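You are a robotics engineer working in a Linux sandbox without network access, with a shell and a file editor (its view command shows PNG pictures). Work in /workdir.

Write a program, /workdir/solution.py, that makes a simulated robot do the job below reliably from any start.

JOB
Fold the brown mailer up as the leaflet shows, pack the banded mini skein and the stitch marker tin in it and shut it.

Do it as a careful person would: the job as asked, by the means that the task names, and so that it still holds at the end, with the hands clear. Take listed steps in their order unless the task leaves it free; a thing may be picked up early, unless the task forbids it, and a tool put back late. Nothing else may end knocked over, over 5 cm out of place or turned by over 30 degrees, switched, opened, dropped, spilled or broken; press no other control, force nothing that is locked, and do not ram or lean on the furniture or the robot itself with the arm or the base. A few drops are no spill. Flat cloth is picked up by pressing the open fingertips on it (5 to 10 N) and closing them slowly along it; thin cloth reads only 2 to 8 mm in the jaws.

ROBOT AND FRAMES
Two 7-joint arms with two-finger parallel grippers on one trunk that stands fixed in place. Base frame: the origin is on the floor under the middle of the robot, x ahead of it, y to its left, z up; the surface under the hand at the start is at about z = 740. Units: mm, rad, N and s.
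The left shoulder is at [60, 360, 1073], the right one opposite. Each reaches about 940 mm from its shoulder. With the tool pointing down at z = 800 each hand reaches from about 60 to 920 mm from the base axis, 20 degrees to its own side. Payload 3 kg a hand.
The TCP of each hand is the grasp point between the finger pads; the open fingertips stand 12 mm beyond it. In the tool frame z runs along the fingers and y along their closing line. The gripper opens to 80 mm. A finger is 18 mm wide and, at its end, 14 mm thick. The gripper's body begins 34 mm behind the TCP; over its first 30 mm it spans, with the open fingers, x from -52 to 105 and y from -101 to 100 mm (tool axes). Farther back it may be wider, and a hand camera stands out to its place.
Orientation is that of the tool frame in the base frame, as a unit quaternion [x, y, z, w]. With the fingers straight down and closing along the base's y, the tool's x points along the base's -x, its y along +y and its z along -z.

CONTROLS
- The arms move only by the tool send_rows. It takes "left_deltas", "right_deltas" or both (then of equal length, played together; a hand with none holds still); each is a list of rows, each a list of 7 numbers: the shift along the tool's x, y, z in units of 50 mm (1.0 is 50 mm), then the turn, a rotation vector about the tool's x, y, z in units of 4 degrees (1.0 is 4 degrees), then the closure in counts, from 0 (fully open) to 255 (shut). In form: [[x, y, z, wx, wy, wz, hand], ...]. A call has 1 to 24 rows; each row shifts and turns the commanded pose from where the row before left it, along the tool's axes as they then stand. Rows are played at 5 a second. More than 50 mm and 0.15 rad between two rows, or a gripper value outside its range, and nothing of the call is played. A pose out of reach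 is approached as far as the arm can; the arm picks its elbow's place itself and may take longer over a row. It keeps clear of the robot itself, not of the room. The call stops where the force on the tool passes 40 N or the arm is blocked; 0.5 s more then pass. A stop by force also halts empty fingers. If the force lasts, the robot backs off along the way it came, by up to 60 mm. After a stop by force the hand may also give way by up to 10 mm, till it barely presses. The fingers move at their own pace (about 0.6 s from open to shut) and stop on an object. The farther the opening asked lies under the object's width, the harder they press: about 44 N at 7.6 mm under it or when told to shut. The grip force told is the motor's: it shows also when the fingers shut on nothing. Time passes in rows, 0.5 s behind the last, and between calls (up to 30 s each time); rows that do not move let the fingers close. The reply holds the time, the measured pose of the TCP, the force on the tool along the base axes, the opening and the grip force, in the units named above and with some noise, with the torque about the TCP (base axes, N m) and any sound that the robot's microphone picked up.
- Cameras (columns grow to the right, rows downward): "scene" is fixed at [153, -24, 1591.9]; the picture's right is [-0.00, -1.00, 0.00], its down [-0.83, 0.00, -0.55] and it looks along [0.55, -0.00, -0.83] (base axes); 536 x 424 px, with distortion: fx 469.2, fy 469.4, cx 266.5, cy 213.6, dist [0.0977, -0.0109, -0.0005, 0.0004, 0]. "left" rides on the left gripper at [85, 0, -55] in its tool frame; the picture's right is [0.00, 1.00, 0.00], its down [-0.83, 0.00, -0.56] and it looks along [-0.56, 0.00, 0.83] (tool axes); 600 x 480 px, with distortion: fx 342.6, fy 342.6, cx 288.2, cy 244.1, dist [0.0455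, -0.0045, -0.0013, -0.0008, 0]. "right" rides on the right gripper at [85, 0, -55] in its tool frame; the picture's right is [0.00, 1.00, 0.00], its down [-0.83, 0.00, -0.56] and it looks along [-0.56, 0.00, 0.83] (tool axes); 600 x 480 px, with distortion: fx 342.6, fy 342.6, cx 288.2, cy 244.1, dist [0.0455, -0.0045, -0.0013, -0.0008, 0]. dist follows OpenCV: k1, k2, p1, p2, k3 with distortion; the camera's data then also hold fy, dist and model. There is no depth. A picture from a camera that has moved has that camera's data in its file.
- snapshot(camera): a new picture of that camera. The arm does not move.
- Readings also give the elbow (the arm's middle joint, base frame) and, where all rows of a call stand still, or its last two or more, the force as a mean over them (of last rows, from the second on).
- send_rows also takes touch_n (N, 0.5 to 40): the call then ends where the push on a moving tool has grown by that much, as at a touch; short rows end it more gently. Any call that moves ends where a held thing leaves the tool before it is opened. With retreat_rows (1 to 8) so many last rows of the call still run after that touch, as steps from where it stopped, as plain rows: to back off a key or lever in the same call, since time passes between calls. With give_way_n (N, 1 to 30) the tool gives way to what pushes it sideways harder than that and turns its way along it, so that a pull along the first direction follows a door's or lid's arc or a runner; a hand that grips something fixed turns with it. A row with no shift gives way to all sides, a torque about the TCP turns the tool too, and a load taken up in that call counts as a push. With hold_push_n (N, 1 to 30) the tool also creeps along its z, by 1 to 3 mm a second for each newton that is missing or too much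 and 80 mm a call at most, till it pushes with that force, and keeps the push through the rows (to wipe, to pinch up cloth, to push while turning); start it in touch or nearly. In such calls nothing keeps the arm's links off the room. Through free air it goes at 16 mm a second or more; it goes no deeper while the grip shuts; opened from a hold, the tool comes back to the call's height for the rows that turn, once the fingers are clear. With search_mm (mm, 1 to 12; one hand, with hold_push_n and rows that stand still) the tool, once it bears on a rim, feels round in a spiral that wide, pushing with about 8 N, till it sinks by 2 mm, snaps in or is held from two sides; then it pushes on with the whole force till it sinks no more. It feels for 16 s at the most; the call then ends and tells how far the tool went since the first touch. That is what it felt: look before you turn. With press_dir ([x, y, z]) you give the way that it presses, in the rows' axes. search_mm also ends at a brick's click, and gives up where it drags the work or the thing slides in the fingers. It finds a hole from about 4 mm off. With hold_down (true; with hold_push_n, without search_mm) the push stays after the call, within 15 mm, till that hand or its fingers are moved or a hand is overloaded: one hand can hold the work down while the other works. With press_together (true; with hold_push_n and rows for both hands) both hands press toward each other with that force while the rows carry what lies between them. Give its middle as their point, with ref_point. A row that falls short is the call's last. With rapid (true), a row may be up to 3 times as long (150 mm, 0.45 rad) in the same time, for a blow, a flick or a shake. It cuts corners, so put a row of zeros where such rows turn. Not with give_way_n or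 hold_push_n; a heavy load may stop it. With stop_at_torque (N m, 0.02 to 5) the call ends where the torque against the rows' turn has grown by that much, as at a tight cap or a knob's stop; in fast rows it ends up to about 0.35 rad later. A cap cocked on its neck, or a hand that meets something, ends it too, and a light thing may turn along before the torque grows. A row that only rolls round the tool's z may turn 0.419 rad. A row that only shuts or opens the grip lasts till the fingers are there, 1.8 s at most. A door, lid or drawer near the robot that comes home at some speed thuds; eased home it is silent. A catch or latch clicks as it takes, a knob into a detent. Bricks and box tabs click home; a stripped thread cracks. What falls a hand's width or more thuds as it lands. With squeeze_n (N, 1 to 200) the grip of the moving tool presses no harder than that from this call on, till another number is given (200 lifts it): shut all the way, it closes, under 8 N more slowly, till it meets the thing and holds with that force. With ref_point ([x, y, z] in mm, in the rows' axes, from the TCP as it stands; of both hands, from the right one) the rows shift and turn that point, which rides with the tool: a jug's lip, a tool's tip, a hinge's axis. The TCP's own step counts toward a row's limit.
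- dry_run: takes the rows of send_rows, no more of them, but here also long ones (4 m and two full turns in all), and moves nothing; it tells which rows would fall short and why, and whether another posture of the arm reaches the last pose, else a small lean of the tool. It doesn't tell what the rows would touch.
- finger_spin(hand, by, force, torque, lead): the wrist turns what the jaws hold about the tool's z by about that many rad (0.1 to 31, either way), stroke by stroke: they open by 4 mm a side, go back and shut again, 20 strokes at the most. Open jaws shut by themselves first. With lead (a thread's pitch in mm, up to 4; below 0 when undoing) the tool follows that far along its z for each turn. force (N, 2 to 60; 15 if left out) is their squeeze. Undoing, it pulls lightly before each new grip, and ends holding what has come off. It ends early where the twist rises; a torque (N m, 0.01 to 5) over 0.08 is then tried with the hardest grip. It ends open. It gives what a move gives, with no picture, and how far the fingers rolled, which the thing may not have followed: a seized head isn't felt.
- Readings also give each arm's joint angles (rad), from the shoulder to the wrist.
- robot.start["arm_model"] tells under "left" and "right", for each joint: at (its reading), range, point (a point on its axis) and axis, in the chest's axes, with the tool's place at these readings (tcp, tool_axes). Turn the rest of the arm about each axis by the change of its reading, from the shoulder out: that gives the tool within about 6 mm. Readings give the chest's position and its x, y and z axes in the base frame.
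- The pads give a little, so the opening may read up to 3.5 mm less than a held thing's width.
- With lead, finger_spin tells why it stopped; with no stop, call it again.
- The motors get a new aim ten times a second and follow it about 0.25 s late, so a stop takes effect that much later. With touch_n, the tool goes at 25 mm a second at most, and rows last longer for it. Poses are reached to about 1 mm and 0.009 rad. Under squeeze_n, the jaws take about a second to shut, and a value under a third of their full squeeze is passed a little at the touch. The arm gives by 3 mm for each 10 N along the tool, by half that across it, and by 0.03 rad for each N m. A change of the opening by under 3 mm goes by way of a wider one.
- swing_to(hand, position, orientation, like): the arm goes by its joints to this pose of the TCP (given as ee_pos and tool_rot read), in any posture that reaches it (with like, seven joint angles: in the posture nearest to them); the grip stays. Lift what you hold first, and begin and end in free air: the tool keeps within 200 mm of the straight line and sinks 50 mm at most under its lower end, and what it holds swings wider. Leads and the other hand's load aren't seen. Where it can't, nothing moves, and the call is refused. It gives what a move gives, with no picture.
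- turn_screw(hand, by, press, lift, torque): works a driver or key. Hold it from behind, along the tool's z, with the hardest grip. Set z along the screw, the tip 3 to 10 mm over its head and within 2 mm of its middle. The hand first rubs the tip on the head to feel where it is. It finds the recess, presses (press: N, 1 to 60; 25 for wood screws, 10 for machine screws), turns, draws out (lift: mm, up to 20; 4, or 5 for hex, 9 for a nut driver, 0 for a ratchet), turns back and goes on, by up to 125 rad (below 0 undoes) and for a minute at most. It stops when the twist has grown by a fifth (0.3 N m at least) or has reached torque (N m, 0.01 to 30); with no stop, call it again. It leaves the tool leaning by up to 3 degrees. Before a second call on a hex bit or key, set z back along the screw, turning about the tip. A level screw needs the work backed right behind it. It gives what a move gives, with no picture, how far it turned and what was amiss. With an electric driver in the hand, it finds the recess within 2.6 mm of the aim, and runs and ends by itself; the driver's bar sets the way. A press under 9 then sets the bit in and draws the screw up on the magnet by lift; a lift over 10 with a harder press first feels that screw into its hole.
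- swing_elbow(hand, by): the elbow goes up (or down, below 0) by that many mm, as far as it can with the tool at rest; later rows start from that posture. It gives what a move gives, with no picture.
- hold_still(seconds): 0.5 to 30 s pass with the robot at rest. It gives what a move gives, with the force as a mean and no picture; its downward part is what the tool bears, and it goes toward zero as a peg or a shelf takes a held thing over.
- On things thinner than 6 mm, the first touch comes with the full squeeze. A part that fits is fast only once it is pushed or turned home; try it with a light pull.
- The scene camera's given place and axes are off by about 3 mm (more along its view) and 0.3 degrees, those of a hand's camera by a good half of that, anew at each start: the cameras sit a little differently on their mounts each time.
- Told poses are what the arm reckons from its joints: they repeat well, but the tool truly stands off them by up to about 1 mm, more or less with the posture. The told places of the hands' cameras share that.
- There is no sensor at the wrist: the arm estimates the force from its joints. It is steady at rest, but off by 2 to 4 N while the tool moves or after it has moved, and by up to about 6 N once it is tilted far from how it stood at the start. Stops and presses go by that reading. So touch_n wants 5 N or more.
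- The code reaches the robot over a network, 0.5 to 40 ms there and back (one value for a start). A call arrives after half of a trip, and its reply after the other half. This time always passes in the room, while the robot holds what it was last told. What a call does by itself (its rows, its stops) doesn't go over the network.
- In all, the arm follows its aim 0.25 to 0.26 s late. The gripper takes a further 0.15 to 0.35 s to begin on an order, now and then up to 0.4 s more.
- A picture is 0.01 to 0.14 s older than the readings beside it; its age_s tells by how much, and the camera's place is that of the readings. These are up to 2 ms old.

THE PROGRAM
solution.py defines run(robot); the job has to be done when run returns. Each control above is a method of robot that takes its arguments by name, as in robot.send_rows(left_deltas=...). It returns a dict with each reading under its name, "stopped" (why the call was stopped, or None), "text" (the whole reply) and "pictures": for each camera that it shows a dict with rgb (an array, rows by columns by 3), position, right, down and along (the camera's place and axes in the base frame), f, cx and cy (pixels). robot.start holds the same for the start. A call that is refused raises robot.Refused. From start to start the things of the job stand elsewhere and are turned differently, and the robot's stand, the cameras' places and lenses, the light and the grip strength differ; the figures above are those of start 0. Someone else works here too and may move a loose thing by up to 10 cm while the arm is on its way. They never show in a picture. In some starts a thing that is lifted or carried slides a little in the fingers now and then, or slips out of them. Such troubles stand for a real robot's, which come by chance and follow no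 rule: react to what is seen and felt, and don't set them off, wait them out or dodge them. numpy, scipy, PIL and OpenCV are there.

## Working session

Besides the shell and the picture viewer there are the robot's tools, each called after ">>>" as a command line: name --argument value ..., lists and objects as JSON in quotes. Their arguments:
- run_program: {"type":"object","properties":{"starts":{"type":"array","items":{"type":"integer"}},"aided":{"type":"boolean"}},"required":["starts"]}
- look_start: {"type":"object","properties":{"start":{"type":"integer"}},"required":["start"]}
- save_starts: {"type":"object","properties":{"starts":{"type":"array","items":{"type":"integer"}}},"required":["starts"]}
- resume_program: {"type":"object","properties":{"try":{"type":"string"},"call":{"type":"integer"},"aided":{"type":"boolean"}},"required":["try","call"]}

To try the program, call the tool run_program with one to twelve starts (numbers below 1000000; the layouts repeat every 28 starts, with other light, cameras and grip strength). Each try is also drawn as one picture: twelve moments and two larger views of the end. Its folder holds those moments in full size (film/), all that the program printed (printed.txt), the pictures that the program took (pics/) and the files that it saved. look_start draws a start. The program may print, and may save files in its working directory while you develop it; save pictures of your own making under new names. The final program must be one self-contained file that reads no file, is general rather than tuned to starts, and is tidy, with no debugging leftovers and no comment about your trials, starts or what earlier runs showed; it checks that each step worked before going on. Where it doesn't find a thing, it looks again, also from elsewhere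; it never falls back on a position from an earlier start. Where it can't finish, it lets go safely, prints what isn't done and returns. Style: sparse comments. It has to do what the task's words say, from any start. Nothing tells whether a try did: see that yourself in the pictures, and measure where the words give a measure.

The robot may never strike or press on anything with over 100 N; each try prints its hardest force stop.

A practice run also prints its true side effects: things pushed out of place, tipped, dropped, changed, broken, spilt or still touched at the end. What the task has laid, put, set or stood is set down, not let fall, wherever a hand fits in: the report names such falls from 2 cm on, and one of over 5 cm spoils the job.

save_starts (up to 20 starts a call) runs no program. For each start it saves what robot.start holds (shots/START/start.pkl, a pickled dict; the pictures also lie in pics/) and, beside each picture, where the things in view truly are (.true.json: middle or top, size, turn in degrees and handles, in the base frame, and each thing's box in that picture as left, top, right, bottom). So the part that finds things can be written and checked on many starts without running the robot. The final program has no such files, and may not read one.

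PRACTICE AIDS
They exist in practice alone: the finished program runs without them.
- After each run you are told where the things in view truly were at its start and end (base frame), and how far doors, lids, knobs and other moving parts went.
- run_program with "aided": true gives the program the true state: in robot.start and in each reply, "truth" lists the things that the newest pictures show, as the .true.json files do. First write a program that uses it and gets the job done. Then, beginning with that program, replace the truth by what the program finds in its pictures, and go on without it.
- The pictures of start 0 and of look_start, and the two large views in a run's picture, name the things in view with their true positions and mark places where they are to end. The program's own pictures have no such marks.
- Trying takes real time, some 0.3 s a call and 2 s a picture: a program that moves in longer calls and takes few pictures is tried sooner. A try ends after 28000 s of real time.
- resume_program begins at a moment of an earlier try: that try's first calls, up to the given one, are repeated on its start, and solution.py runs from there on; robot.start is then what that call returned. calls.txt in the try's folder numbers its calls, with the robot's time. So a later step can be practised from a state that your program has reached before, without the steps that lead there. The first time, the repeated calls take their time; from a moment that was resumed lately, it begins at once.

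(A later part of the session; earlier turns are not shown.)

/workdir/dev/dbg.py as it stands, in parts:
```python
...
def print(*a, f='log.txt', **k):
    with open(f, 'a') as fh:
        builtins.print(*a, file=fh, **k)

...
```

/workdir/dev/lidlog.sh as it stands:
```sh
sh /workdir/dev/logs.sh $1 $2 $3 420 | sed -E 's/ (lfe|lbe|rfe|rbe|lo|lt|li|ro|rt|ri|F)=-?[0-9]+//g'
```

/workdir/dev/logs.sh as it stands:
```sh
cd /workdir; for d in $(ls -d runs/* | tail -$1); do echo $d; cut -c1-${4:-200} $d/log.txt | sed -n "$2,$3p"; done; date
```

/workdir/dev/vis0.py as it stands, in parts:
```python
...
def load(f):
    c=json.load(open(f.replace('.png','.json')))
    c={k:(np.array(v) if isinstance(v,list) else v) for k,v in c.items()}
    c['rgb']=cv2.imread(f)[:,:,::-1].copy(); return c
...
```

```bash
cd /workdir && sh dev/lidlog.sh 1 1 90
```

```text
runs/048_start55
1 343s crease l(-116 70 123.6)F(-3 -1 -0)w69.6 r(51 81 197.1)F(1 -3 2)w69.9 B=89 lid=-14 tuck=15 lw=1 | 528 -85 741 y-109 t0 
2 349s crease l(-117 70 123.6)F(-2 -1 -1)w2.9 B=89 lid=-14 tuck=15 | 527 -85 742 y-109 t0 
3 353s crease r(51 82 197.1)F(1 -3 1)w2.6 B=89 lid=-14 tuck=15 | 527 -85 742 y-109 t0 
4 357s crease r(50 54 177.4)F(1 -2 2)w2.6 B=89 lid=-14 tuck=88 | 528 -86 742 y-109 t0 right hand out of reach, approached as far as the arm can: row 17 (row 17: joint 5, 7 at its end (1 is at the shoulder); short by 
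TROUBLE out of reach: row 17 (row 17: joint 5, 7 at its end (1 is at the shoulder); short by 4.0 mm and 0.087 rad)
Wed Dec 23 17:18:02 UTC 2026
```

```bash
cd /workdir && cat dev/mk.sh && cat dev/base.py
```

```text
cd /workdir; cat dev/base.py dev/dbg.py "$@" > solution.py; python3 -m py_compile solution.py
import re
import numpy as np
import cv2
from scipy.spatial.transform import Rotation as Rot

A = np.array
UP = A([0., 0., 1.])
HANDS = ('left', 'right')
SIDE = {'left': -1, 'right': 1}
OTHER = {'left': 'right', 'right': 'left'}
TIP = 12.0


class Trouble(Exception):
    pass


def unit(v):
    v = A(v, float)
    return v / np.linalg.norm(v)


def rot(axis, deg):
    return Rot.from_euler(axis, deg, degrees=True).as_matrix()


def sin(deg):
    return np.sin(np.radians(deg))


def cos(deg):
    return np.cos(np.radians(deg))


def wrap(deg):
    return (deg + 180) % 360 - 180


def down(heading, lean=0):
    """Fingers down, camera toward the heading; the wrist leans toward the camera's side."""
    return rot('z', heading) @ rot('y', lean) @ np.diag([1., -1., -1.])


class Place:
    """A frame on the table; with side = -1 its x axis is mirrored."""

    def __init__(self, origin, yaw, side=1):
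        self.o, self.yaw, self.side = A(origin, float), yaw, side
        self.R = rot('z', yaw) @ np.diag([side, 1., 1.])

    def of(self, hand):
        return Place(self.o, self.yaw, SIDE[hand])

    def at(self, p, R, gap=None, ref=(0, 0, TIP)):
        """The hand pose that puts the tool point ref at p."""
        tcp = self.o + self.R @ (A(p, float) - R @ A(ref, float))
        return tcp, self.R @ R @ np.diag([1., self.side, 1.]), gap

    def world(self, p):
        return self.o + A(p, float) @ self.R.T

    def local(self, P):
        return (A(P, float) - self.o) @ self.R


class Arms:
    def __init__(self, robot):
        self.robot = robot
        self.last = robot.start
        self.gap = {h: float(robot.start[h + '_width']) for h in HANDS}
        self.aim = {h: self.pose(h) for h in HANDS}
        self.clicks = 0

    def pose(self, h):
        return A(self.last[h + '_ee_pos'], float), Rot.from_quat(self.last[h + '_tool_rot']).as_matrix()

    def point(self, h, ref=(0, 0, TIP)):
        p, R = self.pose(h)
        return p + R @ A(ref, float)

    def force(self, h):
        return A(self.last.get(h + '_mean force', self.last[h + '_wrist_force']), float)

    def width(self, h):
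        return self.last[h + '_width']

    def note(self, reply):
        self.last = reply
        self.clicks += str(reply.get('heard')).count('click')

    def wait(self, seconds):
        self.note(self.robot.hold_still(seconds=seconds))

    def move(self, h, *poses, **opts):
        return self.play({h: poses}, **opts)

    def shift(self, h, by, gap=None, **opts):
        p, R = self.aim[h]
        return self.move(h, (p + by, R, gap), **opts)

    def sync(self, h):
        self.aim[h] = (self.pose(h)[0], self.aim[h][1])

    def leave(self, h, *poses, **opts):
        """Moves out into free air, where the measured pose tells the commanded one."""
        self.move(h, *poses, **opts)
        if np.linalg.norm(self.pose(h)[0] - self.aim[h][0]) > 1.5:
            self.wait(.5)
            self.sync(h)

    def jaws(self, h, gap, **opts):
        self.move(h, *[(*self.aim[h], gap)] * 2, **opts)
        return self.width(h)

    def play(self, paths, step=40., turn=8.4, carry=False, **opts):
        """Moves the hands through their lists of (position, rotation, gap); tells whether a touch ended it."""
        rows = self.subdivide(paths, step, turn)
        while rows:
            part, rows, before = rows[:24], rows[24:], dict(self.aim)
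            deltas = {h + '_deltas': [self.row(h, *r[h]) for r in part] for h in paths}
            self.note(self.robot.send_rows(**deltas, **opts))
            why = self.last['stopped'] or ''
            short = [v for k, v in self.last.items() if 'out of reach' in k]
            if 'as much as was asked' in why and not short:
                for h in paths:
                    self.aim[h] = self.nearest(h, [before[h]] + [r[h][:2] for r in part])
                return True
            if not (why or short):
                continue
            for h in HANDS if why else paths:
                self.aim[h] = self.pose(h)
            if 'touch_n' in opts and 'force on the tool' in why:
                return True
            if short or carry or 'left the tool' not in why:
                raise Trouble(why or 'out of reach: %s' % short[0])
            done = re.search(r'row (\d+)', why)
            rest = (part[int(done[1]):] if done else []) + rows or part[-1:]
            rows = self.subdivide({h: [r[h] for r in rest] for h in paths}, step, turn)
        return False

    def subdivide(self, paths, step, turn):
        now = {h: (*self.aim[h], self.gap[h]) for h in paths}
        rows = []
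        for goals in zip(*paths.values()):
            legs = {h: (p - now[h][0], Rot.from_matrix(now[h][1].T @ R).as_rotvec(), now[h][2] if g is None else g)
                    for h, (p, R, g) in zip(paths, goals)}
            size = max(max(np.linalg.norm(d) / step, np.degrees(np.linalg.norm(w)) / turn) for d, w, _ in legs.values())
            n = max(1, int(np.ceil(size - 1e-6)))
            rows += [{h: (now[h][0] + d * k / n, now[h][1] @ Rot.from_rotvec(w * k / n).as_matrix(), g)
                      for h, (d, w, g) in legs.items()} for k in range(1, n + 1)]
            now = rows[-1]
        return rows

    def row(self, h, p, R, gap):
        p0, R0 = self.aim[h]
        self.aim[h], self.gap[h] = (p, R), gap
        turn = np.degrees(Rot.from_matrix(R0.T @ R).as_rotvec())
        return [*map(float, R0.T @ (p - p0) / 50), *map(float, turn / 4), int(np.clip(round(255 - gap * 255 / 80), 0, 255))]

    def nearest(self, h, line):
        here, spots = self.pose(h)[0], []
        for (a, _), (b, R) in zip(line, line[1:]):
            t = np.clip((here - a) @ (b - a) / max((b - a) @ (b - a), 1e-9), 0, 1)
            spots.append((a + t * (b - a), R))
        return min(spots, key=lambda s: np.linalg.norm(s[0] - here))
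```

```bash
cd /workdir && cat dev/fold.py
```

```text
FRONT, BACK, LID, TUCK = -54., 54., 121., 225.5
PIVOT = A([0, 41, 0.])
FRONT_NOTCH, BACK_NOTCH = [(1, 0, 139), (0, -1, 56)], [(1, 0, 139), (0, 1, 56)]
TUCK_NOTCH = [(1, 0, 77), (.336, .942, 233.2)]
BLOCK_SIDE, CAMERA_SIDE = (-9, 0, TIP), (9, 0, TIP)


def tilted(deg):
    return rot('y', deg) @ down(270)


class Folder:
    def __init__(self, arms):
        self.a = arms
        self.x = -20

    def press(self, h, M, xy, R, force=18):
        a = self.a
        z = 3 + 9 * abs(R[2, 0])
        a.move(h, M.at([*xy, z + 12], R, 80), M.at([*xy, z + 4], R))
        if not a.move(h, M.at([*xy, z - 5], R), step=.8, touch_n=6):
            raise Trouble('no touch')
        p, R = a.aim[h]
        a.move(h, *[(p, R, None)] * 4, hold_push_n=force, hold_down=True, press_dir=list(map(float, -R[2])))
        a.sync(h)

    def let_go(self, h, by=(0, 0, 25)):
        self.a.shift(h, A(by, float))
        self.a.sync(h)

    def notch(self, h, M, which, clear, z):
        side, edges = which
        R = down(-90 * SIDE[h] - M.yaw)
        normals = A([[side * nx, ny] for nx, ny, _ in edges])
        reach = A([d for *_, d in edges]) + np.abs(normals @ R[:2, :2]) @ [9, 14] + clear
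        return M.at([*np.linalg.solve(normals, reach), z], R, 0)

    def slide(self, M, goal):
        """Cages the flat blank between both hands at two opposite notches and takes it toward the goal."""
        a, turn = self.a, wrap(goal.yaw - M.yaw)
        way = [M] + [Place(goal.world(PIVOT) - rot('z', yaw) @ PIVOT, yaw)
                     for yaw in M.yaw + np.linspace(0, turn, int(abs(turn) / 6) + 2)]
        choices = []
        for side in (-1, 1):
            for far in (BACK_NOTCH, TUCK_NOTCH):
                for pair in ([(side, FRONT_NOTCH), (-side, far)], [(-side, far), (side, FRONT_NOTCH)]):
                    spare = []
                    for W in way:
                        l, r = (self.notch(h, W, n, 8, 0)[0][:2] for h, n in zip(HANDS, pair))
                        spare.append(min(765 - np.hypot(*(l - [60, 360])), 765 - np.hypot(*(r - [60, -360])), l[1] - r[1] - 170, l[0] - 230, r[0] - 230))
                    n = next((i for i, v in enumerate(spare) if v < 0), len(way))
                    choices.append((n, min(spare[:n + 1]), pair))
        n, _, pair = max(choices, key=lambda c: c[:2])
        if n < 2:
            raise Trouble('the blank is out of reach')

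        def both(*stops, **opts):
            a.play({h: [self.notch(h, W, which, clear, z) for W, clear, z in stops] for h, which in zip(HANDS, pair)}, **opts)
        both((M, 8, 120), (M, 8, 8))
        both((M, 8, 1), step=2)
        both((M, .5, 1), step=3)
        both(*[(W, .5, 1) for W in way[1:n]], step=18)
        both((way[n - 1], 8, 3), (way[n - 1], 8, 120))
        return way[n - 1]

    def buckle(self, M, ends, top=50, bite=2.2):
        """Squeezes the blank between two opposite edges and raises both; ends maps a hand to (hinge, outward, length, R, face)."""
        a, floor = self.a, {}

        def at(h, dr, angle=0, z=None):
            hinge, out, length, R, face = ends[h]
            r = length + dr
            return M.at([*(A(hinge) + A(out) * r * cos(angle)), r * sin(angle) + (floor[h] if z is None else z)], R, 0, face)
        a.play({h: [at(h, 7, 0, 60), at(h, 7, 0, 12), at(h, 7, 0, 4)] for h in HANDS})
        for h in HANDS:
            a.move(h, at(h, 7, 0, -4), step=.6, touch_n=6)
            floor[h] = M.local(a.point(h, ends[h][4]))[2] + .2
        a.play({h: [at(h, d) for d in (5, 3, 2)] for h in HANDS})
        a.play({h: [at(h, d) for d in np.linspace(1.3, -bite, 6)] for h in HANDS})
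        arc = top * A([.03, .08, .15, .23, .31, .4, .5, .6, .7, .8, .9, 1, 1, 1])
        a.move('left', *[at('left', -bite, t) for t in arc], at('left', 6, top), at('left', 10, 25), at('left', 6, 0, 6))
        stop = -ends['left'][2] * (1 - cos(23)) - bite
        a.move('left', *[at('left', d, 0, 6) for d in np.linspace(2, stop, 9)])
        a.move('right', *[at('right', -bite, t) for t in arc])
        a.play({'left': [at('left', 0, 0, 6), at('left', 8, 0, 6)], 'right': [at('right', 6, top), at('right', 14, 30)]})

    def start_walls(self, M):
        a = self.a
        ends = {'left': ((-26, FRONT), (0, -1), 67.5, down(270), BLOCK_SIDE),
                'right': ((-26, TUCK), (0, 1), 58.5, down(270), CAMERA_SIDE)}
        a.play({'left': [M.at([-150, -140, 120], down(230), 0)], 'right': [M.at([80, 250, 120], down(300), 0)]})
        self.buckle(M, ends)

    def on_wall(self, h, M, angle, r=None):
        """The pose in which the left hand bears on the front wall, or the right on the back wall, at that angle."""
        out, r = SIDE[h], r or np.interp(angle, [60, 160], [61, 50])
        R = down(90 * out, np.interp(angle, [12, 45, 140, 160], [27, 42, 42, 23]))
        return M.at([-26, out * (54 + r * cos(angle) + 1.5 * sin(angle)), r * sin(angle) + 1.5 - 1.5 * cos(angle)], R, 0, BLOCK_SIDE)

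    def fold_front(self, M):
        a = self.a
        R = down(90, 28)
        a.play({'right': [M.at([0, 200, 110], down(0), 80), M.at([22, 16, 60], R)],
                'left': [M.at([-26, -145, 40], down(270, 20)), self.on_wall('left', M, 7, 76)]})
        self.press('right', M, (22, 16), R, 14)
        a.move('left', self.on_wall('left', M, 9, 64), self.on_wall('left', M, 15, 60), step=4)
        a.move('left', *[self.on_wall('left', M, t) for t in range(25, 136, 10)])
        a.move('left', *[self.on_wall('left', M, t) for t in range(138, 157, 2)])
        self.let_go('right')

    def pull_back(self, M):
        a, x = self.a, -10
        G = down(0)
        a.move('right', M.at([x, 150, 60], down(90, 10), 70), M.at([x, 255, 70], G), M.at([x, 255, 6], G))
        a.move('right', *[M.at([x, TUCK + 60 * cos(t) - 35, 60 * sin(t) - 15], G) for t in (21, 27, 33, 40, 50, 60)], step=8)
        a.move('right', M.at([x, TUCK, 44], G))
        a.jaws('right', 0, squeeze_n=15)
        path = []
        for back in range(0, 91, 5):
            lid = back + min(15, 8 + back)
            path.append(M.at([x, BACK + 67 * cos(back) + 104.5 * cos(lid), 45 + 67 * sin(back) + 104.5 * sin(lid)], G))
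        a.move('right', *path[:8])
        a.move('right', *path[8:])
        a.wait(2)
        a.move('right', *path[:10:-1])
        a.jaws('right', 50)
        a.shift('right', UP * 40)

    def fold_back(self, M):
        a, x = self.a, -26

        def both(*pairs, **opts):
            a.play({h: [self.on_wall(h, M, t[i]) for t in pairs] for i, h in enumerate(HANDS)}, **opts)
        a.move('right', M.at([x, 230, 250], down(45), 0), M.at([x, 285, 190], down(90)), M.at([x, 285, 30], down(90)), M.at([x, 195, 25], down(90, 15)), M.at([x, 150, 25], down(90, 30)))
        a.move('right', *[self.on_wall('right', M, t) for t in (40, 50, 60, 70, 80, 90)], step=15)
        both((156, 95), (145, 105), (135, 115), (125, 125), *[(118, t) for t in range(134, 161, 2)])
        a.wait(6)
        both((115, 145), (112, 125), (105, 110), (95, 95), (80, 80), (65, 60), (55, 45))

    def start_sides(self, M):
        a = self.a
        a.play({h: [M.of(h).at([250, -20, 100], down(0), 0)] for h in HANDS})
        self.buckle(M, {h: ((SIDE[h] * 167.1, 0), (SIDE[h], 0), 64.5, down(90 - 90 * SIDE[h]), BLOCK_SIDE) for h in HANDS})

    def hold_front(self, h, M, x=30):
        a, M = self.a, M.of(h)
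        R = down(0, 22)
        a.move(h, M.at([x + 30, -110, 110], R, 36), M.at([x + 20, -62, 90], R), M.at([x, -60, 44], R), M.at([x, -54, 38], R))
        a.jaws(h, 0, squeeze_n=200)

    def drop_front(self, h, M):
        a, M = self.a, M.of(h)
        a.jaws(h, 30)
        a.move(h, M.at([50, -58, 100], down(0, 22)), M.at([200, -90, 120], down(0)))

    def fold_ears(self, h, M):
        a, M = self.a, M.of(h)
        R = down(180, -55)
        way = [M.at([240, -80, 130], down(0), 56), M.at([240, -80, 130], down(270)), M.at([220, -20, 100], down(180, -20)), M.at([160, 20, 45], R)]
        a.move(h, *way, M.at([155, 46, 22], R))
        a.move(h, *[M.at([x, y, 18], R) for x, y in ((124, 46), (124, 14), (120, -6), (114, -20))], step=12)
        a.move(h, M.at([124, 0, 18], R), M.at([155, 0, 22], R), M.at([158, -100, 22], R, 0))
        a.move(h, *[M.at([x, -y, 18], R) for x, y in ((124, 100), (124, 55), (120, 35), (114, 22))], step=12)
        a.move(h, M.at([150, -20, 22], R))
        a.move(h, M.at([150, 0, 22], R, 80))
        a.move(h, M.at([118, 0, 18], R), step=12)
        a.jaws(h, 30)
        a.move(h, M.at([72, 0, 18], R), step=8)
        a.jaws(h, 58)
        a.wait(5)
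        a.jaws(h, 30)
        a.move(h, M.at([140, 0, 22], R), step=20)
        a.move(h, *way[::-1])

    def raise_side(self, h, M):
        a, M = self.a, M.of(h)
        G, outer = tilted(15), (0, -25, TIP)
        a.move(h, M.at([250, -20, 90], down(0), 50), M.at([245, -6, 70], G, 50, outer), M.at([245, -6, 5], G, 50, outer))
        a.move(h, *[M.at([167 + 63 * cos(t), -6, 63 * sin(t) - 13], G, 50, outer) for t in (17, 24, 32, 40, 50, 60)], step=8)
        a.move(h, M.at([167 + 46 * cos(75), -6, 2 + 46 * sin(75)], G))
        a.jaws(h, 0, squeeze_n=15)
        path = []
        for wall in range(0, 91, 6):
            flap = np.interp(wall, [0, 90], [75, 88])
            top = (wall + flap) / 2
            path.append(M.at([93.3 + 67 * cos(wall) + 6.8 * cos(top) + 46 * cos(flap), -6,
                              2 + 67 * sin(wall) + 6.8 * sin(top) + 46 * sin(flap)], tilted(90 - flap)))
        a.move(h, *path[:8])
        a.move(h, *path[8:])
        a.wait(2)
        a.move(h, *path[:9:-1])
        a.jaws(h, 50, squeeze_n=200)
        a.shift(h, UP * 35)

    def roll_side(self, h, M, prop):
        a, M = self.a, M.of(h)

        def inner(x, z, tilt, gap):
            return M.at([x, -6, z], tilted(tilt), gap, (0, gap / 2, TIP))

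        def outer(x, z, tilt, gap):
            return M.at([x, -6, z], tilted(tilt), gap, (0, -gap / 2, TIP))
        a.move(h, inner(185, 145, 20, 50), inner(185, 95, 20, 50))
        a.move(h, inner(140, 100, 20, 50), inner(108, 91, 20, 50), step=12)
        a.move(h, inner(92, 86, 20, 50), step=6)
        a.move(h, inner(76, 78, 20, 50), step=6)
        a.move(h, outer(96, 56, 20, 50), step=8)
        o, N, R = OTHER[h], M.of(OTHER[h]), down(0, 55)
        a.jaws(o, 30)
        a.leave(o, N.at([70, -58, 100], down(0, 22)), N.at([175, -30, 125], R, 80))
        if prop:
            a.move(o, N.at([175, 110, 125], R), N.at([120, 110, 118], R))
            a.move(o, N.at([120, 23, 118], R), step=4)
        a.move(h, outer(96, 45, 10, 46), outer(96, 32, 0, 42), step=8)
        a.move(h, outer(96, 30, 0, 28), step=3)
        a.clicks = 0
        a.move(h, M.at([90, -6, 29], tilted(0), 0), step=3, squeeze_n=200)
        for squeeze in (3, 2, 4, 1, 3):
            a.jaws(h, 0, squeeze_n=200)
            a.jaws(h, 0, squeeze_n=squeeze)
            a.move(h, *[(*a.aim[h], None)] * 22, hold_push_n=30)
            a.shift(h, UP * 10, step=3)
            a.sync(h)
            if a.clicks:
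                break
        else:
            raise Trouble('the tabs did not click')
        a.jaws(h, 30, squeeze_n=200)
        a.leave(h, M.at([90, -6, 110], tilted(0)))
        a.move(h, M.at([200, -60, 120], down(315)))
        if prop:
            a.move(o, N.at([125, 50, 120], R), N.at([190, 50, 125], R), N.at([250, -20, 100], down(0)))
```

```bash
cd /workdir && cat dev/lid.py && cat dev/e2.py && cat dev/e1.py && cat dev/e_side.py && cat dev/dbg.py && cat dev/logs.sh dev/lidlog.sh dev/lay.py
```

```text
HINGE = A([0, 54, 68.5])


class Closer:
    def __init__(self, arms):
        self.a = arms

    def on_lid(self, h, M, lid, p, R, gap=None, ref=(0, 0, TIP)):
        """p and R are given as if the lid stood upright on its hinge."""
        return M.of(h).at(HINGE + rot('x', lid) @ A(p, float), rot('x', lid) @ R, gap, ref)

    def on_wing(self, h, M, lid, wing, out=0, gap=None):
        p = A([82.2, 0, 57 + .45 * out]) + rot('z', -wing) @ [33 + out, 0, 0]
        return self.on_lid(h, M, lid, p, down(-wing, 65), gap)

    def on_tuck(self, M, lid, tuck, out=0, gap=None):
        p = A([52 + out, 0, 104.5]) + rot('x', tuck) @ [0, 0, 28]
        return self.on_lid('right', M, lid, p, rot('x', tuck) @ down(0, 65), gap)

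    def crease(self, M, lid, tuck):
        a = self.a
        a.play({'left': [self.on_wing('left', M, lid, 0, d, 70) for d in (80, 0)],
                'right': [self.on_tuck(M, lid, tuck, d, 70) for d in (130, 0)]})
        for h in HANDS:
            a.jaws(h, 0, squeeze_n=20)
        a.move('right', *[self.on_tuck(M, lid, t) for t in np.linspace(tuck, 102, 18)])
        a.wait(5)
        a.move('right', *[self.on_tuck(M, lid, t) for t in np.linspace(96, 62, 6)])
        a.jaws('right', 30)
        a.leave('right', self.on_tuck(M, lid, 62, 130))
        a.move('right', *[self.on_wing('right', M, lid, 0, d, 70) for d in (80, 0)])
        a.jaws('right', 0)
        for h in HANDS:
            a.move(h, *[self.on_wing(h, M, lid, w) for w in range(5, 91, 5)])
            a.wait(4)
            a.move(h, *[self.on_wing(h, M, lid, w) for w in range(85, 49, -7)])
        a.play({h: [self.on_wing(h, M, lid, 50, 0, 30)] * 6 for h in HANDS})
        for h in HANDS:
            a.leave(h, self.on_wing(h, M, lid, 50, 60))

    def lower(self, M, lid):
        a, gap = self.a, 40

        def both(*stops, **opts):
            a.play({h: [self.on_lid(h, M, t, [x, -28, 80], down(35, 65), gap, (-9, gap / 2, TIP)) for t, x in stops] for h in HANDS}, **opts)
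        both((lid, 175), (lid, 135))
        both((lid, 80), step=5)
        both(*[(t, 80) for t in np.linspace(lid, 20, 10)])
        both(*[(t, 80) for t in np.linspace(23, 36, 4)])
        both(*[(t, 80) for t in np.linspace(39, 52, 4)])
        a.wait(4)
        both((52, 100), (50, 170))

    def tuck_in(self, M):
        a, R = self.a, down(270, 42)

        def at(lid, tuck, r=40, off=0):
            out = rot('x', lid + tuck) @ [0, 1, 0]
            p = HINGE + rot('x', lid) @ ([-10, 0, 104.5] + rot('x', tuck) @ [0, 0, r])
            return M.at(p + out * (1.5 + off + 9 * abs(R[:, 0] @ out)), R, 0)
        a.play({'right': [M.at([100, 130, 130], down(60, 25), 0), M.at([-10, 100, 60], down(90, 25)), M.at([-10, 58, 42], down(90, 25), 0, BLOCK_SIDE)],
                'left': [M.at([-170, -90, 190], down(225, 42), 0), M.at([-60, -90, 200], R), at(33, 58, off=15)]})
        a.move('left', at(48, 58), step=8)
        a.move('left', *[at(48, t) for t in range(62, 87, 4)])
        a.move('left', *[at(48, t) for t in range(90, 111, 4)])
        a.move('left', *[at(t, 110) for t in range(50, 65, 2)])
        a.move('left', at(62, 100, off=12))

    def press_shut(self, M):
        a, R = self.a, down(270, 10)

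        def at(lid, off=0):
            return M.at(HINGE + rot('x', lid) @ [0, 1.5 + off + 9 * abs(cos(lid + 10)), 85], R, 0)
        a.move('left', M.at([0, -90, 150], down(270, 30)), at(55, 10))
        a.move('left', *[at(t) for t in range(58, 77, 2)])
        a.move('right', M.at([-10, 100, 60], down(90, 25)), M.at([150, 130, 130], down(45, 10)))
        a.move('left', *[at(t) for t in range(78, 93)])
        a.wait(10)
        a.move('left', at(90, 80))
        for i in range(3):
            a.wait(15)

def run(robot):
    robot = Spy(robot)
    a = Arms(robot); c = Closer(a)
    P = lambda: true_place(a.last)
    try:
        c.crease(P(), -15, 15)
        c.lower(P(), -15)
        c.tuck_in(P())
        c.press_shut(P())
    except Trouble as e:
        print('TROUBLE', e)

def run(robot):
    robot = Spy(robot)
    a = Arms(robot); f = Folder(a)
    P = lambda: true_place(a.last)
    try:
        f.slide(P(), Place([520, -88, 740], -110))
        f.start_walls(P())
        M = P()
        f.fold_front(M)
        f.pull_back(P())
        f.fold_back(P())
        f.start_sides(P())
        f.hold_front('left', P())
        f.fold_ears('right', P())
    except Trouble as e:
        print('TROUBLE', e)

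def run(robot):
    robot = Spy(robot)
    a = Arms(robot); f = Folder(a)
    P = lambda: true_place(a.last)
    a.gap['left'] = 0
    try:
        f.roll_side('right', P(), True)
        f.hold_front('right', P(), 45)
        f.raise_side('left', P())
        f.roll_side('left', P(), False)
    except Trouble as e:
        print('TROUBLE', e)

import builtins, traceback, pickle
np.set_printoptions(precision=1, suppress=True, linewidth=200)
SHORT = {'front wall': 'F', 'back wall': 'B', 'lid': 'lid', 'tuck flap': 'tuck', 'left front ear': 'lfe', 'left back ear': 'lbe', 'right front ear': 'rfe', 'right back ear': 'rbe', 'left outer wall': 'lo', 'left wall top': 'lt', 'left inner wall': 'li', 'right outer wall': 'ro', 'right wall top': 'rt', 'right inner wall': 'ri', 'left lid wing': 'lw', 'right lid wing': 'rw'}

def print(*a, f='log.txt', **k):
    with open(f, 'a') as fh:
        builtins.print(*a, file=fh, **k)

def truth(r):
    return {t['name']: t for t in r.get('truth', [])}

def angles(r):
    T = truth(r)
    s = ' '.join('%s=%.0f' % (v, T['brown mailer ' + k]['now']) for k, v in SHORT.items() if 'brown mailer ' + k in T and abs(T['brown mailer ' + k]['now']) > 1)
    m = T.get('brown mailer')
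    return s + (' | %d %d %d y%d t%d' % (*m['centre'], m['yaw'], m['tilt']) if m else '')

def true_place(r):
    m = truth(r)['brown mailer']
    return Place([*m['centre'][:2], 740], m['yaw'])

class Spy:
    def __init__(self, robot):
        self._r = robot; self.start = robot.start; self.Refused = robot.Refused; self.n = 0; self.M = None
    def __getattr__(self, name):
        def call(**k):
            r = getattr(self._r, name)(**k)
            if name == 'dry_run': return r
            self.n += 1
            st = [f for f in traceback.extract_stack()[:-1] if f.name not in ('play', 'move', 'shift', 'jaws', 'wait')][-1]
            M = self.M() if self.M else true_place(r) if 'brown mailer' in truth(r) else Place([0, 0, 740], 0)
            s = ''
            for h in HANDS:
                if h + '_deltas' in k:
                    p = A(r[h + '_ee_pos']) + Rot.from_quat(r[h + '_tool_rot']).as_matrix()[:, 2] * TIP
                    s += ' %s(%.0f %.0f %.1f)F(%.0f %.0f %.0f)w%.1f' % (h[0], *M.local(p), *(A(r[h + '_wrist_force']) @ M.R), r[h + '_width'])
            odd = [l[:130] for l in r['text'].split('\n') if not l.startswith(('left_', 'right_', 'chest', 'time', 'left joints', 'right joints', 'stops so')) and name != 'snapshot']
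            odd = ['touch' if 'as much as' in l else l for l in odd]
            print('%d %.0fs %s%s %s %s' % (self.n, r.get('time', 0), st.name if name != 'snapshot' else 'pic', s, angles(r), ' '.join(odd)))
            with open('trace.pkl', 'ab') as fh:
                pickle.dump((self.n, name, {a: b for a, b in r.items() if a != 'pictures'}), fh)
            return r
        return call
cd /workdir; for d in $(ls -d runs/* | tail -$1); do echo $d; cut -c1-${4:-200} $d/log.txt | sed -n "$2,$3p"; done; date
sh /workdir/dev/logs.sh $1 $2 $3 420 | sed -E 's/ (lfe|lbe|rfe|rbe|lo|lt|li|ro|rt|ri|F)=-?[0-9]+//g'
import json,glob,numpy as np
def layout(s):
    T={}
    for f in glob.glob(f'/workdir/shots/{s}/pics/*.true.json'):
        for t in json.load(open(f))['things']: T[t['name']]=t
    return T
```

```bash
cd /workdir && sh dev/lidlog.sh 1 1 40; ls runs/048*; python3 - <<'E'
import pickle
s=pickle.load(open('shots/0/start.pkl','rb'))
print(s.keys())
print(s['arm_model'])
E
```

```text
runs/048_start55
1 343s crease l(-116 70 123.6)F(-3 -1 -0)w69.6 r(51 81 197.1)F(1 -3 2)w69.9 B=89 lid=-14 tuck=15 lw=1 | 528 -85 741 y-109 t0 
2 349s crease l(-117 70 123.6)F(-2 -1 -1)w2.9 B=89 lid=-14 tuck=15 | 527 -85 742 y-109 t0 
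3 353s crease r(51 82 197.1)F(1 -3 1)w2.6 B=89 lid=-14 tuck=15 | 527 -85 742 y-109 t0 
4 357s crease r(50 54 177.4)F(1 -2 2)w2.6 B=89 lid=-14 tuck=88 | 528 -86 742 y-109 t0 right hand out of reach, approached as far as the arm can: row 17 (row 17: joint 5, 7 at its end (1 is at the shoulder); short by 
TROUBLE out of reach: row 17 (row 17: joint 5, 7 at its end (1 is at the shoulder); short by 4.0 mm and 0.087 rad)
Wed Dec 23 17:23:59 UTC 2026
calls.txt
film
film.png
log.txt
printed.txt
solution.py
trace.pkl
dict_keys(['stopped', 'text', 'time', 'left_ee_pos', 'left_tool_rot', 'left_wrist_force', 'left_moment', 'left_width', 'left_gripper_force', 'left_joint angles', 'left_elbow', 'right_ee_pos', 'right_tool_rot', 'right_wrist_force', 'right_moment', 'right_width', 'right_gripper_force', 'right_joint angles', 'right_elbow', 'chest position', 'chest axes', 'pictures', 'arm_model'])
{'left': {'at': [0.12252, 0.21415, 0.08744, 1.92056, -0.02182, 1.0081, 0.21904], 'range': [[-2.86234, 2.86234], [-1.72788, 1.72788], [-2.86234, 2.86234], [0.10472, 3.03687], [-2.86234, 2.86234], [-0.57596, 3.12414], [-3.64774, 2.07694]], 'point': [[60.0, 360.0, 0.0], [60.0, 360.0, 0.0], [126.7, 351.8, 308.8], [205.5, 334.8, 291.3], [565.8, 256.2, 156.1], [565.8, 256.2, 156.1], [651.6, 237.1, 49.0]], 'axis': [[0.0, 0.0, -1.0], [0.1222, 0.9925, 0.0], [-0.211, 0.026, -0.9771], [0.2064, 0.9783, -0.0186], [-0.8253, 0.1843, 0.5338], [0.2178, 0.976, -0.0001], [0.0005, 0.0, 1.0]], 'slides': [False, False, False, False, False, False, False], 'tcp': [651.6, 237.1, -51.0], 'tool_axes': [[-1.0, 0.0005, 0.0005], [0.0005, 1.0, 0.0], [-0.0005, 0.0, -1.0]]}, 'right': {'at': [0.11589, 0.10751, 0.08447, 1.96594, -0.0103, 1.06849, 0.20508], 'range': [[-2.86234, 2.86234], [-1.72788, 1.72788], [-2.86234, 2.86234],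 [0.10472, 3.03687], [-2.86234, 2.86234], [-0.57596, 3.12414], [-3.64774, 2.07694]], 'point': [[60.0, -360.0, 0.0], [60.0, -360.0, 0.0], [93.7, -356.1, 314.2], [174.0, -339.7, 305.4], [542.6, -264.0, 192.8], [542.6, -264.0, 192.8], [628.8, -246.1, 85.8]], 'axis': [[0.0, 0.0, 1.0], [-0.1156, 0.9933, 0.0], [0.1065, 0.0124, 0.9942], [-0.1986, 0.98, 0.0091], [0.8582, 0.1783, -0.4814], [-0.2034, 0.9791, 0.0], [0.0, 0.0, -1.0]], 'slides': [False, False, False, False, False, False, False], 'tcp': [628.8, -246.1, -14.2], 'tool_axes': [[-1.0, 0.0002, 0.0], [0.0002, 1.0, 0.0], [0.0, 0.0, -1.0]]}}
```

View /workdir/runs/048_start55/film.png

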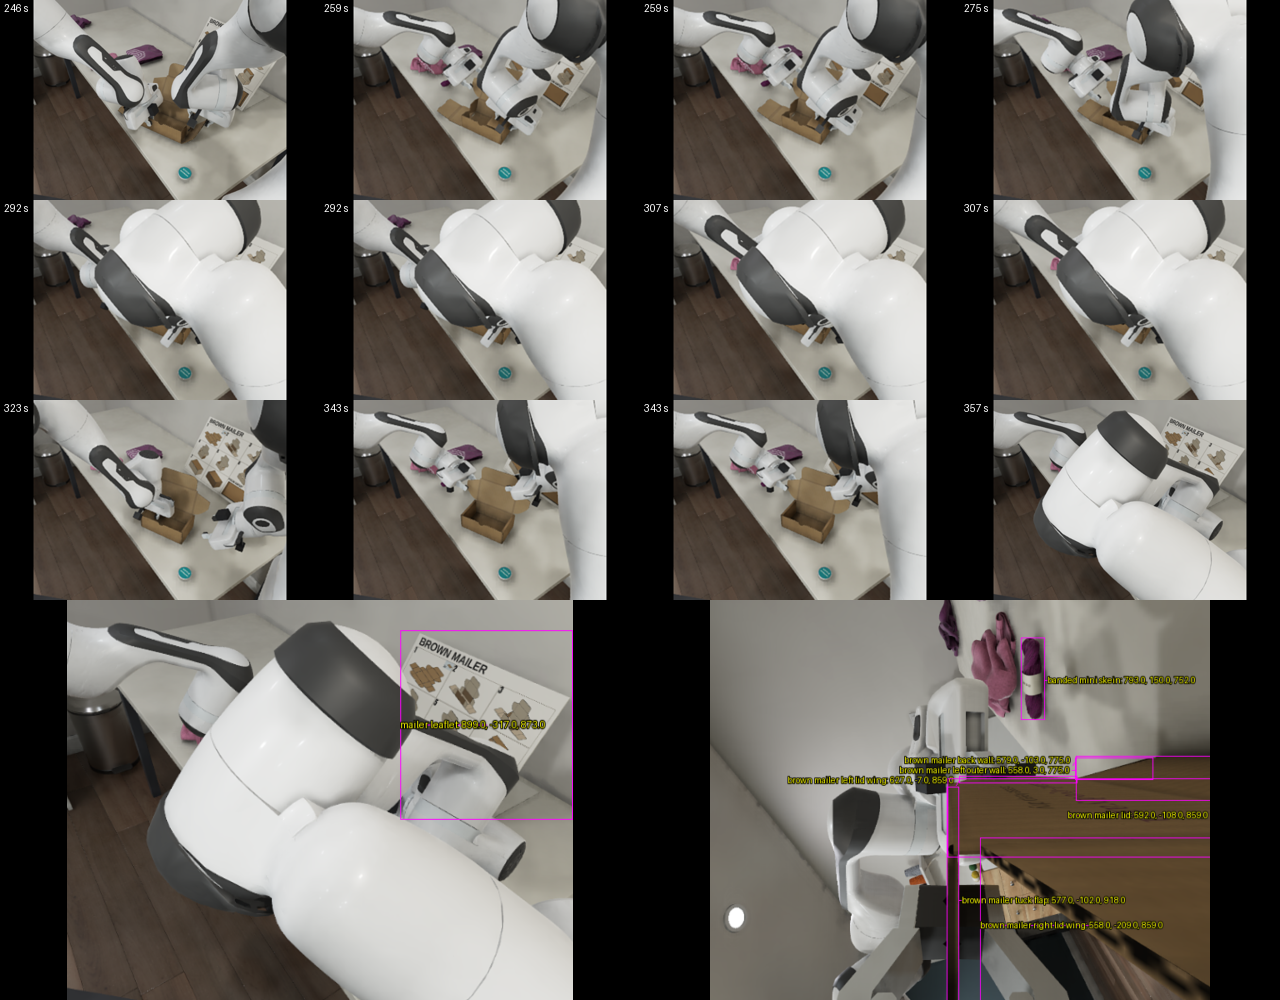

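```bash
cd /workdir && cat > dev/joints.py <<'E'
import sys,pickle,glob,numpy as np
np.set_printoptions(precision=2,suppress=True,linewidth=200)
d=glob.glob('/workdir/runs/%s*'%sys.argv[1])[0]
f=open(d+'/trace.pkl','rb')
while True:
    try: n,name,r=pickle.load(f)
    except EOFError: break
    if 'left_joint angles' in r: print(n,np.array(r['left_joint angles']),np.array(r['right_joint angles']),np.array(r['right_elbow']).round())
E
python3 dev/joints.py 048; python3 dev/joints.py 047 | tail -32 | head -40; nproc; free -g
```

```text
1 [-0.4   1.11  0.92  1.61  0.39  0.99 -1.74] [ 1.16  0.39 -1.07  2.36  1.85  1.24 -2.43] [ 190. -244. 1349.]
2 [-0.41  1.11  0.92  1.61  0.39  0.99 -1.74] [ 1.16  0.39 -1.07  2.36  1.85  1.24 -2.43] [ 190. -245. 1350.]
3 [-0.41  1.11  0.92  1.61  0.39  0.99 -1.74] [ 1.16  0.39 -1.07  2.36  1.85  1.24 -2.43] [ 190. -245. 1350.]
4 [-0.41  1.11  0.92  1.61  0.39  0.99 -1.75] [ 1.64  0.88 -1.26  2.66  2.86  1.57 -3.64] [ 121.  -96. 1255.]
20 [-0.53  0.98  1.    1.92  0.28  0.72 -1.92] [ 0.84 -0.17 -0.59  2.87 -0.22  0.42  0.04] [ 104. -379. 1396.]
21 [-0.12  0.47  0.48  2.12 -0.35  0.64 -1.33] [ 0.84 -0.17 -0.59  2.87 -0.22  0.42  0.04] [ 104. -379. 1396.]
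22 [-0.13  0.47  0.49  2.12 -0.35  0.64 -1.33] [ 1.52  0.58 -0.88  2.45  1.73  0.6  -2.06] [ 134. -146. 1308.]
23 [-0.12  0.47  0.49  2.12 -0.35  0.64 -1.33] [ 1.52  0.58 -0.88  2.45  1.73  0.6  -2.07] [ 134. -146. 1308.]
24 [ 0.04  0.67  0.33  2.07  0.15  0.45 -0.17] [ 1.52  0.58 -0.88  2.45  1.73  0.6  -2.06] [ 134. -146. 1308.]
25 [ 0.1   0.58  0.35  2.09  0.16  0.49 -0.08] [ 1.52  0.58 -0.88  2.45  1.73  0.6  -2.06] [ 134. -146. 1309.]
26 [ 0.09  0.59  0.35  2.09  0.16  0.48 -0.09] [ 1.52  0.58 -0.88  2.45  1.73  0.6  -2.06] [ 134. -146. 1309.]
27 [ 0.09  0.59  0.36  2.09  0.17  0.48 -0.09] [ 1.52  0.58 -0.88  2.45  1.73  0.6  -2.07] [ 135. -147. 1309.]
28 [0.22 0.46 0.28 2.09 0.07 0.58 0.09] [ 1.52  0.57 -0.88  2.45  1.75  0.6  -2.09] [ 135. -149. 1311.]
29 [ 0.13  0.49  0.5   2.02 -0.29  0.7   0.47] [ 1.52  0.56 -0.88  2.46  1.75  0.6  -2.09] [ 135. -150. 1312.]
30 [ 0.13  0.49  0.5   2.02 -0.29  0.7   0.47] [ 1.52  0.57 -0.88  2.46  1.74  0.6  -2.08] [ 134. -149. 1311.]
31 [ 0.01  0.49  0.54  2.07 -0.21  0.64  0.33] [ 1.52  0.57 -0.88  2.45  1.72  0.6  -2.06] [ 134. -148. 1310.]
32 [ 0.01  0.49  0.54  2.07 -0.21  0.63  0.33] [ 1.52  0.57 -0.88  2.45  1.71  0.59 -2.05] [ 133. -148. 1310.]
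33 [-0.02  0.42  0.57  2.07 -0.16  0.7   0.3 ] [ 1.52  0.57 -0.88  2.45  1.71  0.59 -2.05] [ 133. -148. 1310.]
34 [-0.27  0.57  0.63  2.11  0.06  0.57 -0.09] [ 1.52  0.57 -0.88  2.45  1.71  0.59 -2.05] [ 133. -147. 1310.]
35 [-0.12  0.59  0.62  2.09  0.05  0.52  0.04] [ 1.52  0.57 -0.88  2.45  1.71  0.59 -2.05] [ 133. -147. 1310.]
36 [-0.09  0.61  0.61  2.09  0.04  0.5   0.06] [ 1.52  0.57 -0.88  2.45  1.71  0.59 -2.04] [ 133. -147. 1310.]
37 [-0.05  0.63  0.6   2.07  0.03  0.48  0.09] [ 1.52  0.58 -0.88  2.45  1.71  0.59 -2.04] [ 133. -146. 1309.]
38 [0.02 0.66 0.58 2.05 0.02 0.46 0.14] [ 1.52  0.58 -0.87  2.45  1.72  0.59 -2.05] [ 134. -146. 1308.]
39 [0.02 0.66 0.58 2.05 0.02 0.46 0.14] [ 1.52  0.58 -0.87  2.45  1.74  0.59 -2.07] [ 134. -146. 1309.]
40 [0.02 0.66 0.58 2.05 0.02 0.46 0.14] [ 1.33  0.1  -1.31  2.76  1.7   0.97 -2.7 ] [ 150. -326. 1385.]
41 [ 0.41  0.65  0.24  1.96 -0.27  0.56  0.5 ] [ 1.33  0.1  -1.31  2.76  1.7   0.97 -2.7 ] [ 150. -327. 1385.]
42 [ 0.39  0.65  0.24  1.97 -0.27  0.55  0.48] [ 1.33  0.1  -1.31  2.76  1.7   0.97 -2.7 ] [ 150. -327. 1385.]
43 [ 0.38  0.65  0.24  1.98 -0.26  0.54  0.47] [ 1.33  0.1  -1.31  2.76  1.7   0.97 -2.7 ] [ 150. -327. 1385.]
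44 [ 0.39  0.65  0.24  1.98 -0.27  0.54  0.48] [ 1.33  0.1  -1.31  2.76  1.7   0.97 -2.7 ] [ 150. -327. 1385.]
45 [ 0.38  0.65  0.24  1.98 -0.26  0.54  0.47] [ 1.33  0.1  -1.31  2.76  1.7   0.97 -2.7 ] [ 150. -327. 1385.]
46 [ 0.39  0.67  0.23  1.97 -0.28  0.52  0.48] [ 1.33  0.1  -1.31  2.76  1.7   0.97 -2.7 ] [ 150. -327. 1385.]
47 [ 0.39  0.67  0.23  1.97 -0.27  0.53  0.48] [ 1.33  0.1  -1.31  2.76  1.7   0.97 -2.7 ] [ 150. -327. 1385.]
48 [ 0.39  0.66  0.23  1.98 -0.27  0.53  0.48] [ 1.33  0.1  -1.31  2.76  1.7   0.97 -2.7 ] [ 150. -327. 1385.]
49 [ 0.35  0.48  0.29  2.01 -0.2   0.67  0.43] [ 1.33  0.1  -1.31  2.76  1.7   0.97 -2.7 ] [ 150. -327. 1385.]
50 [ 0.35  0.48  0.29  2.01 -0.2   0.67  0.43] [ 1.33  0.1  -1.31  2.76  1.7   0.97 -2.7 ] [ 150. -327. 1385.]
51 [ 0.02  0.3   0.43  2.29 -0.21  0.59 -0.52] [ 1.33  0.1  -1.31  2.76  1.7   0.97 -2.7 ] [ 150. -327. 1385.]
2
               total        used        free      shared  buff/cache   available
Mem:               3           0           3           0           0           3
Swap:              0           0           0
```

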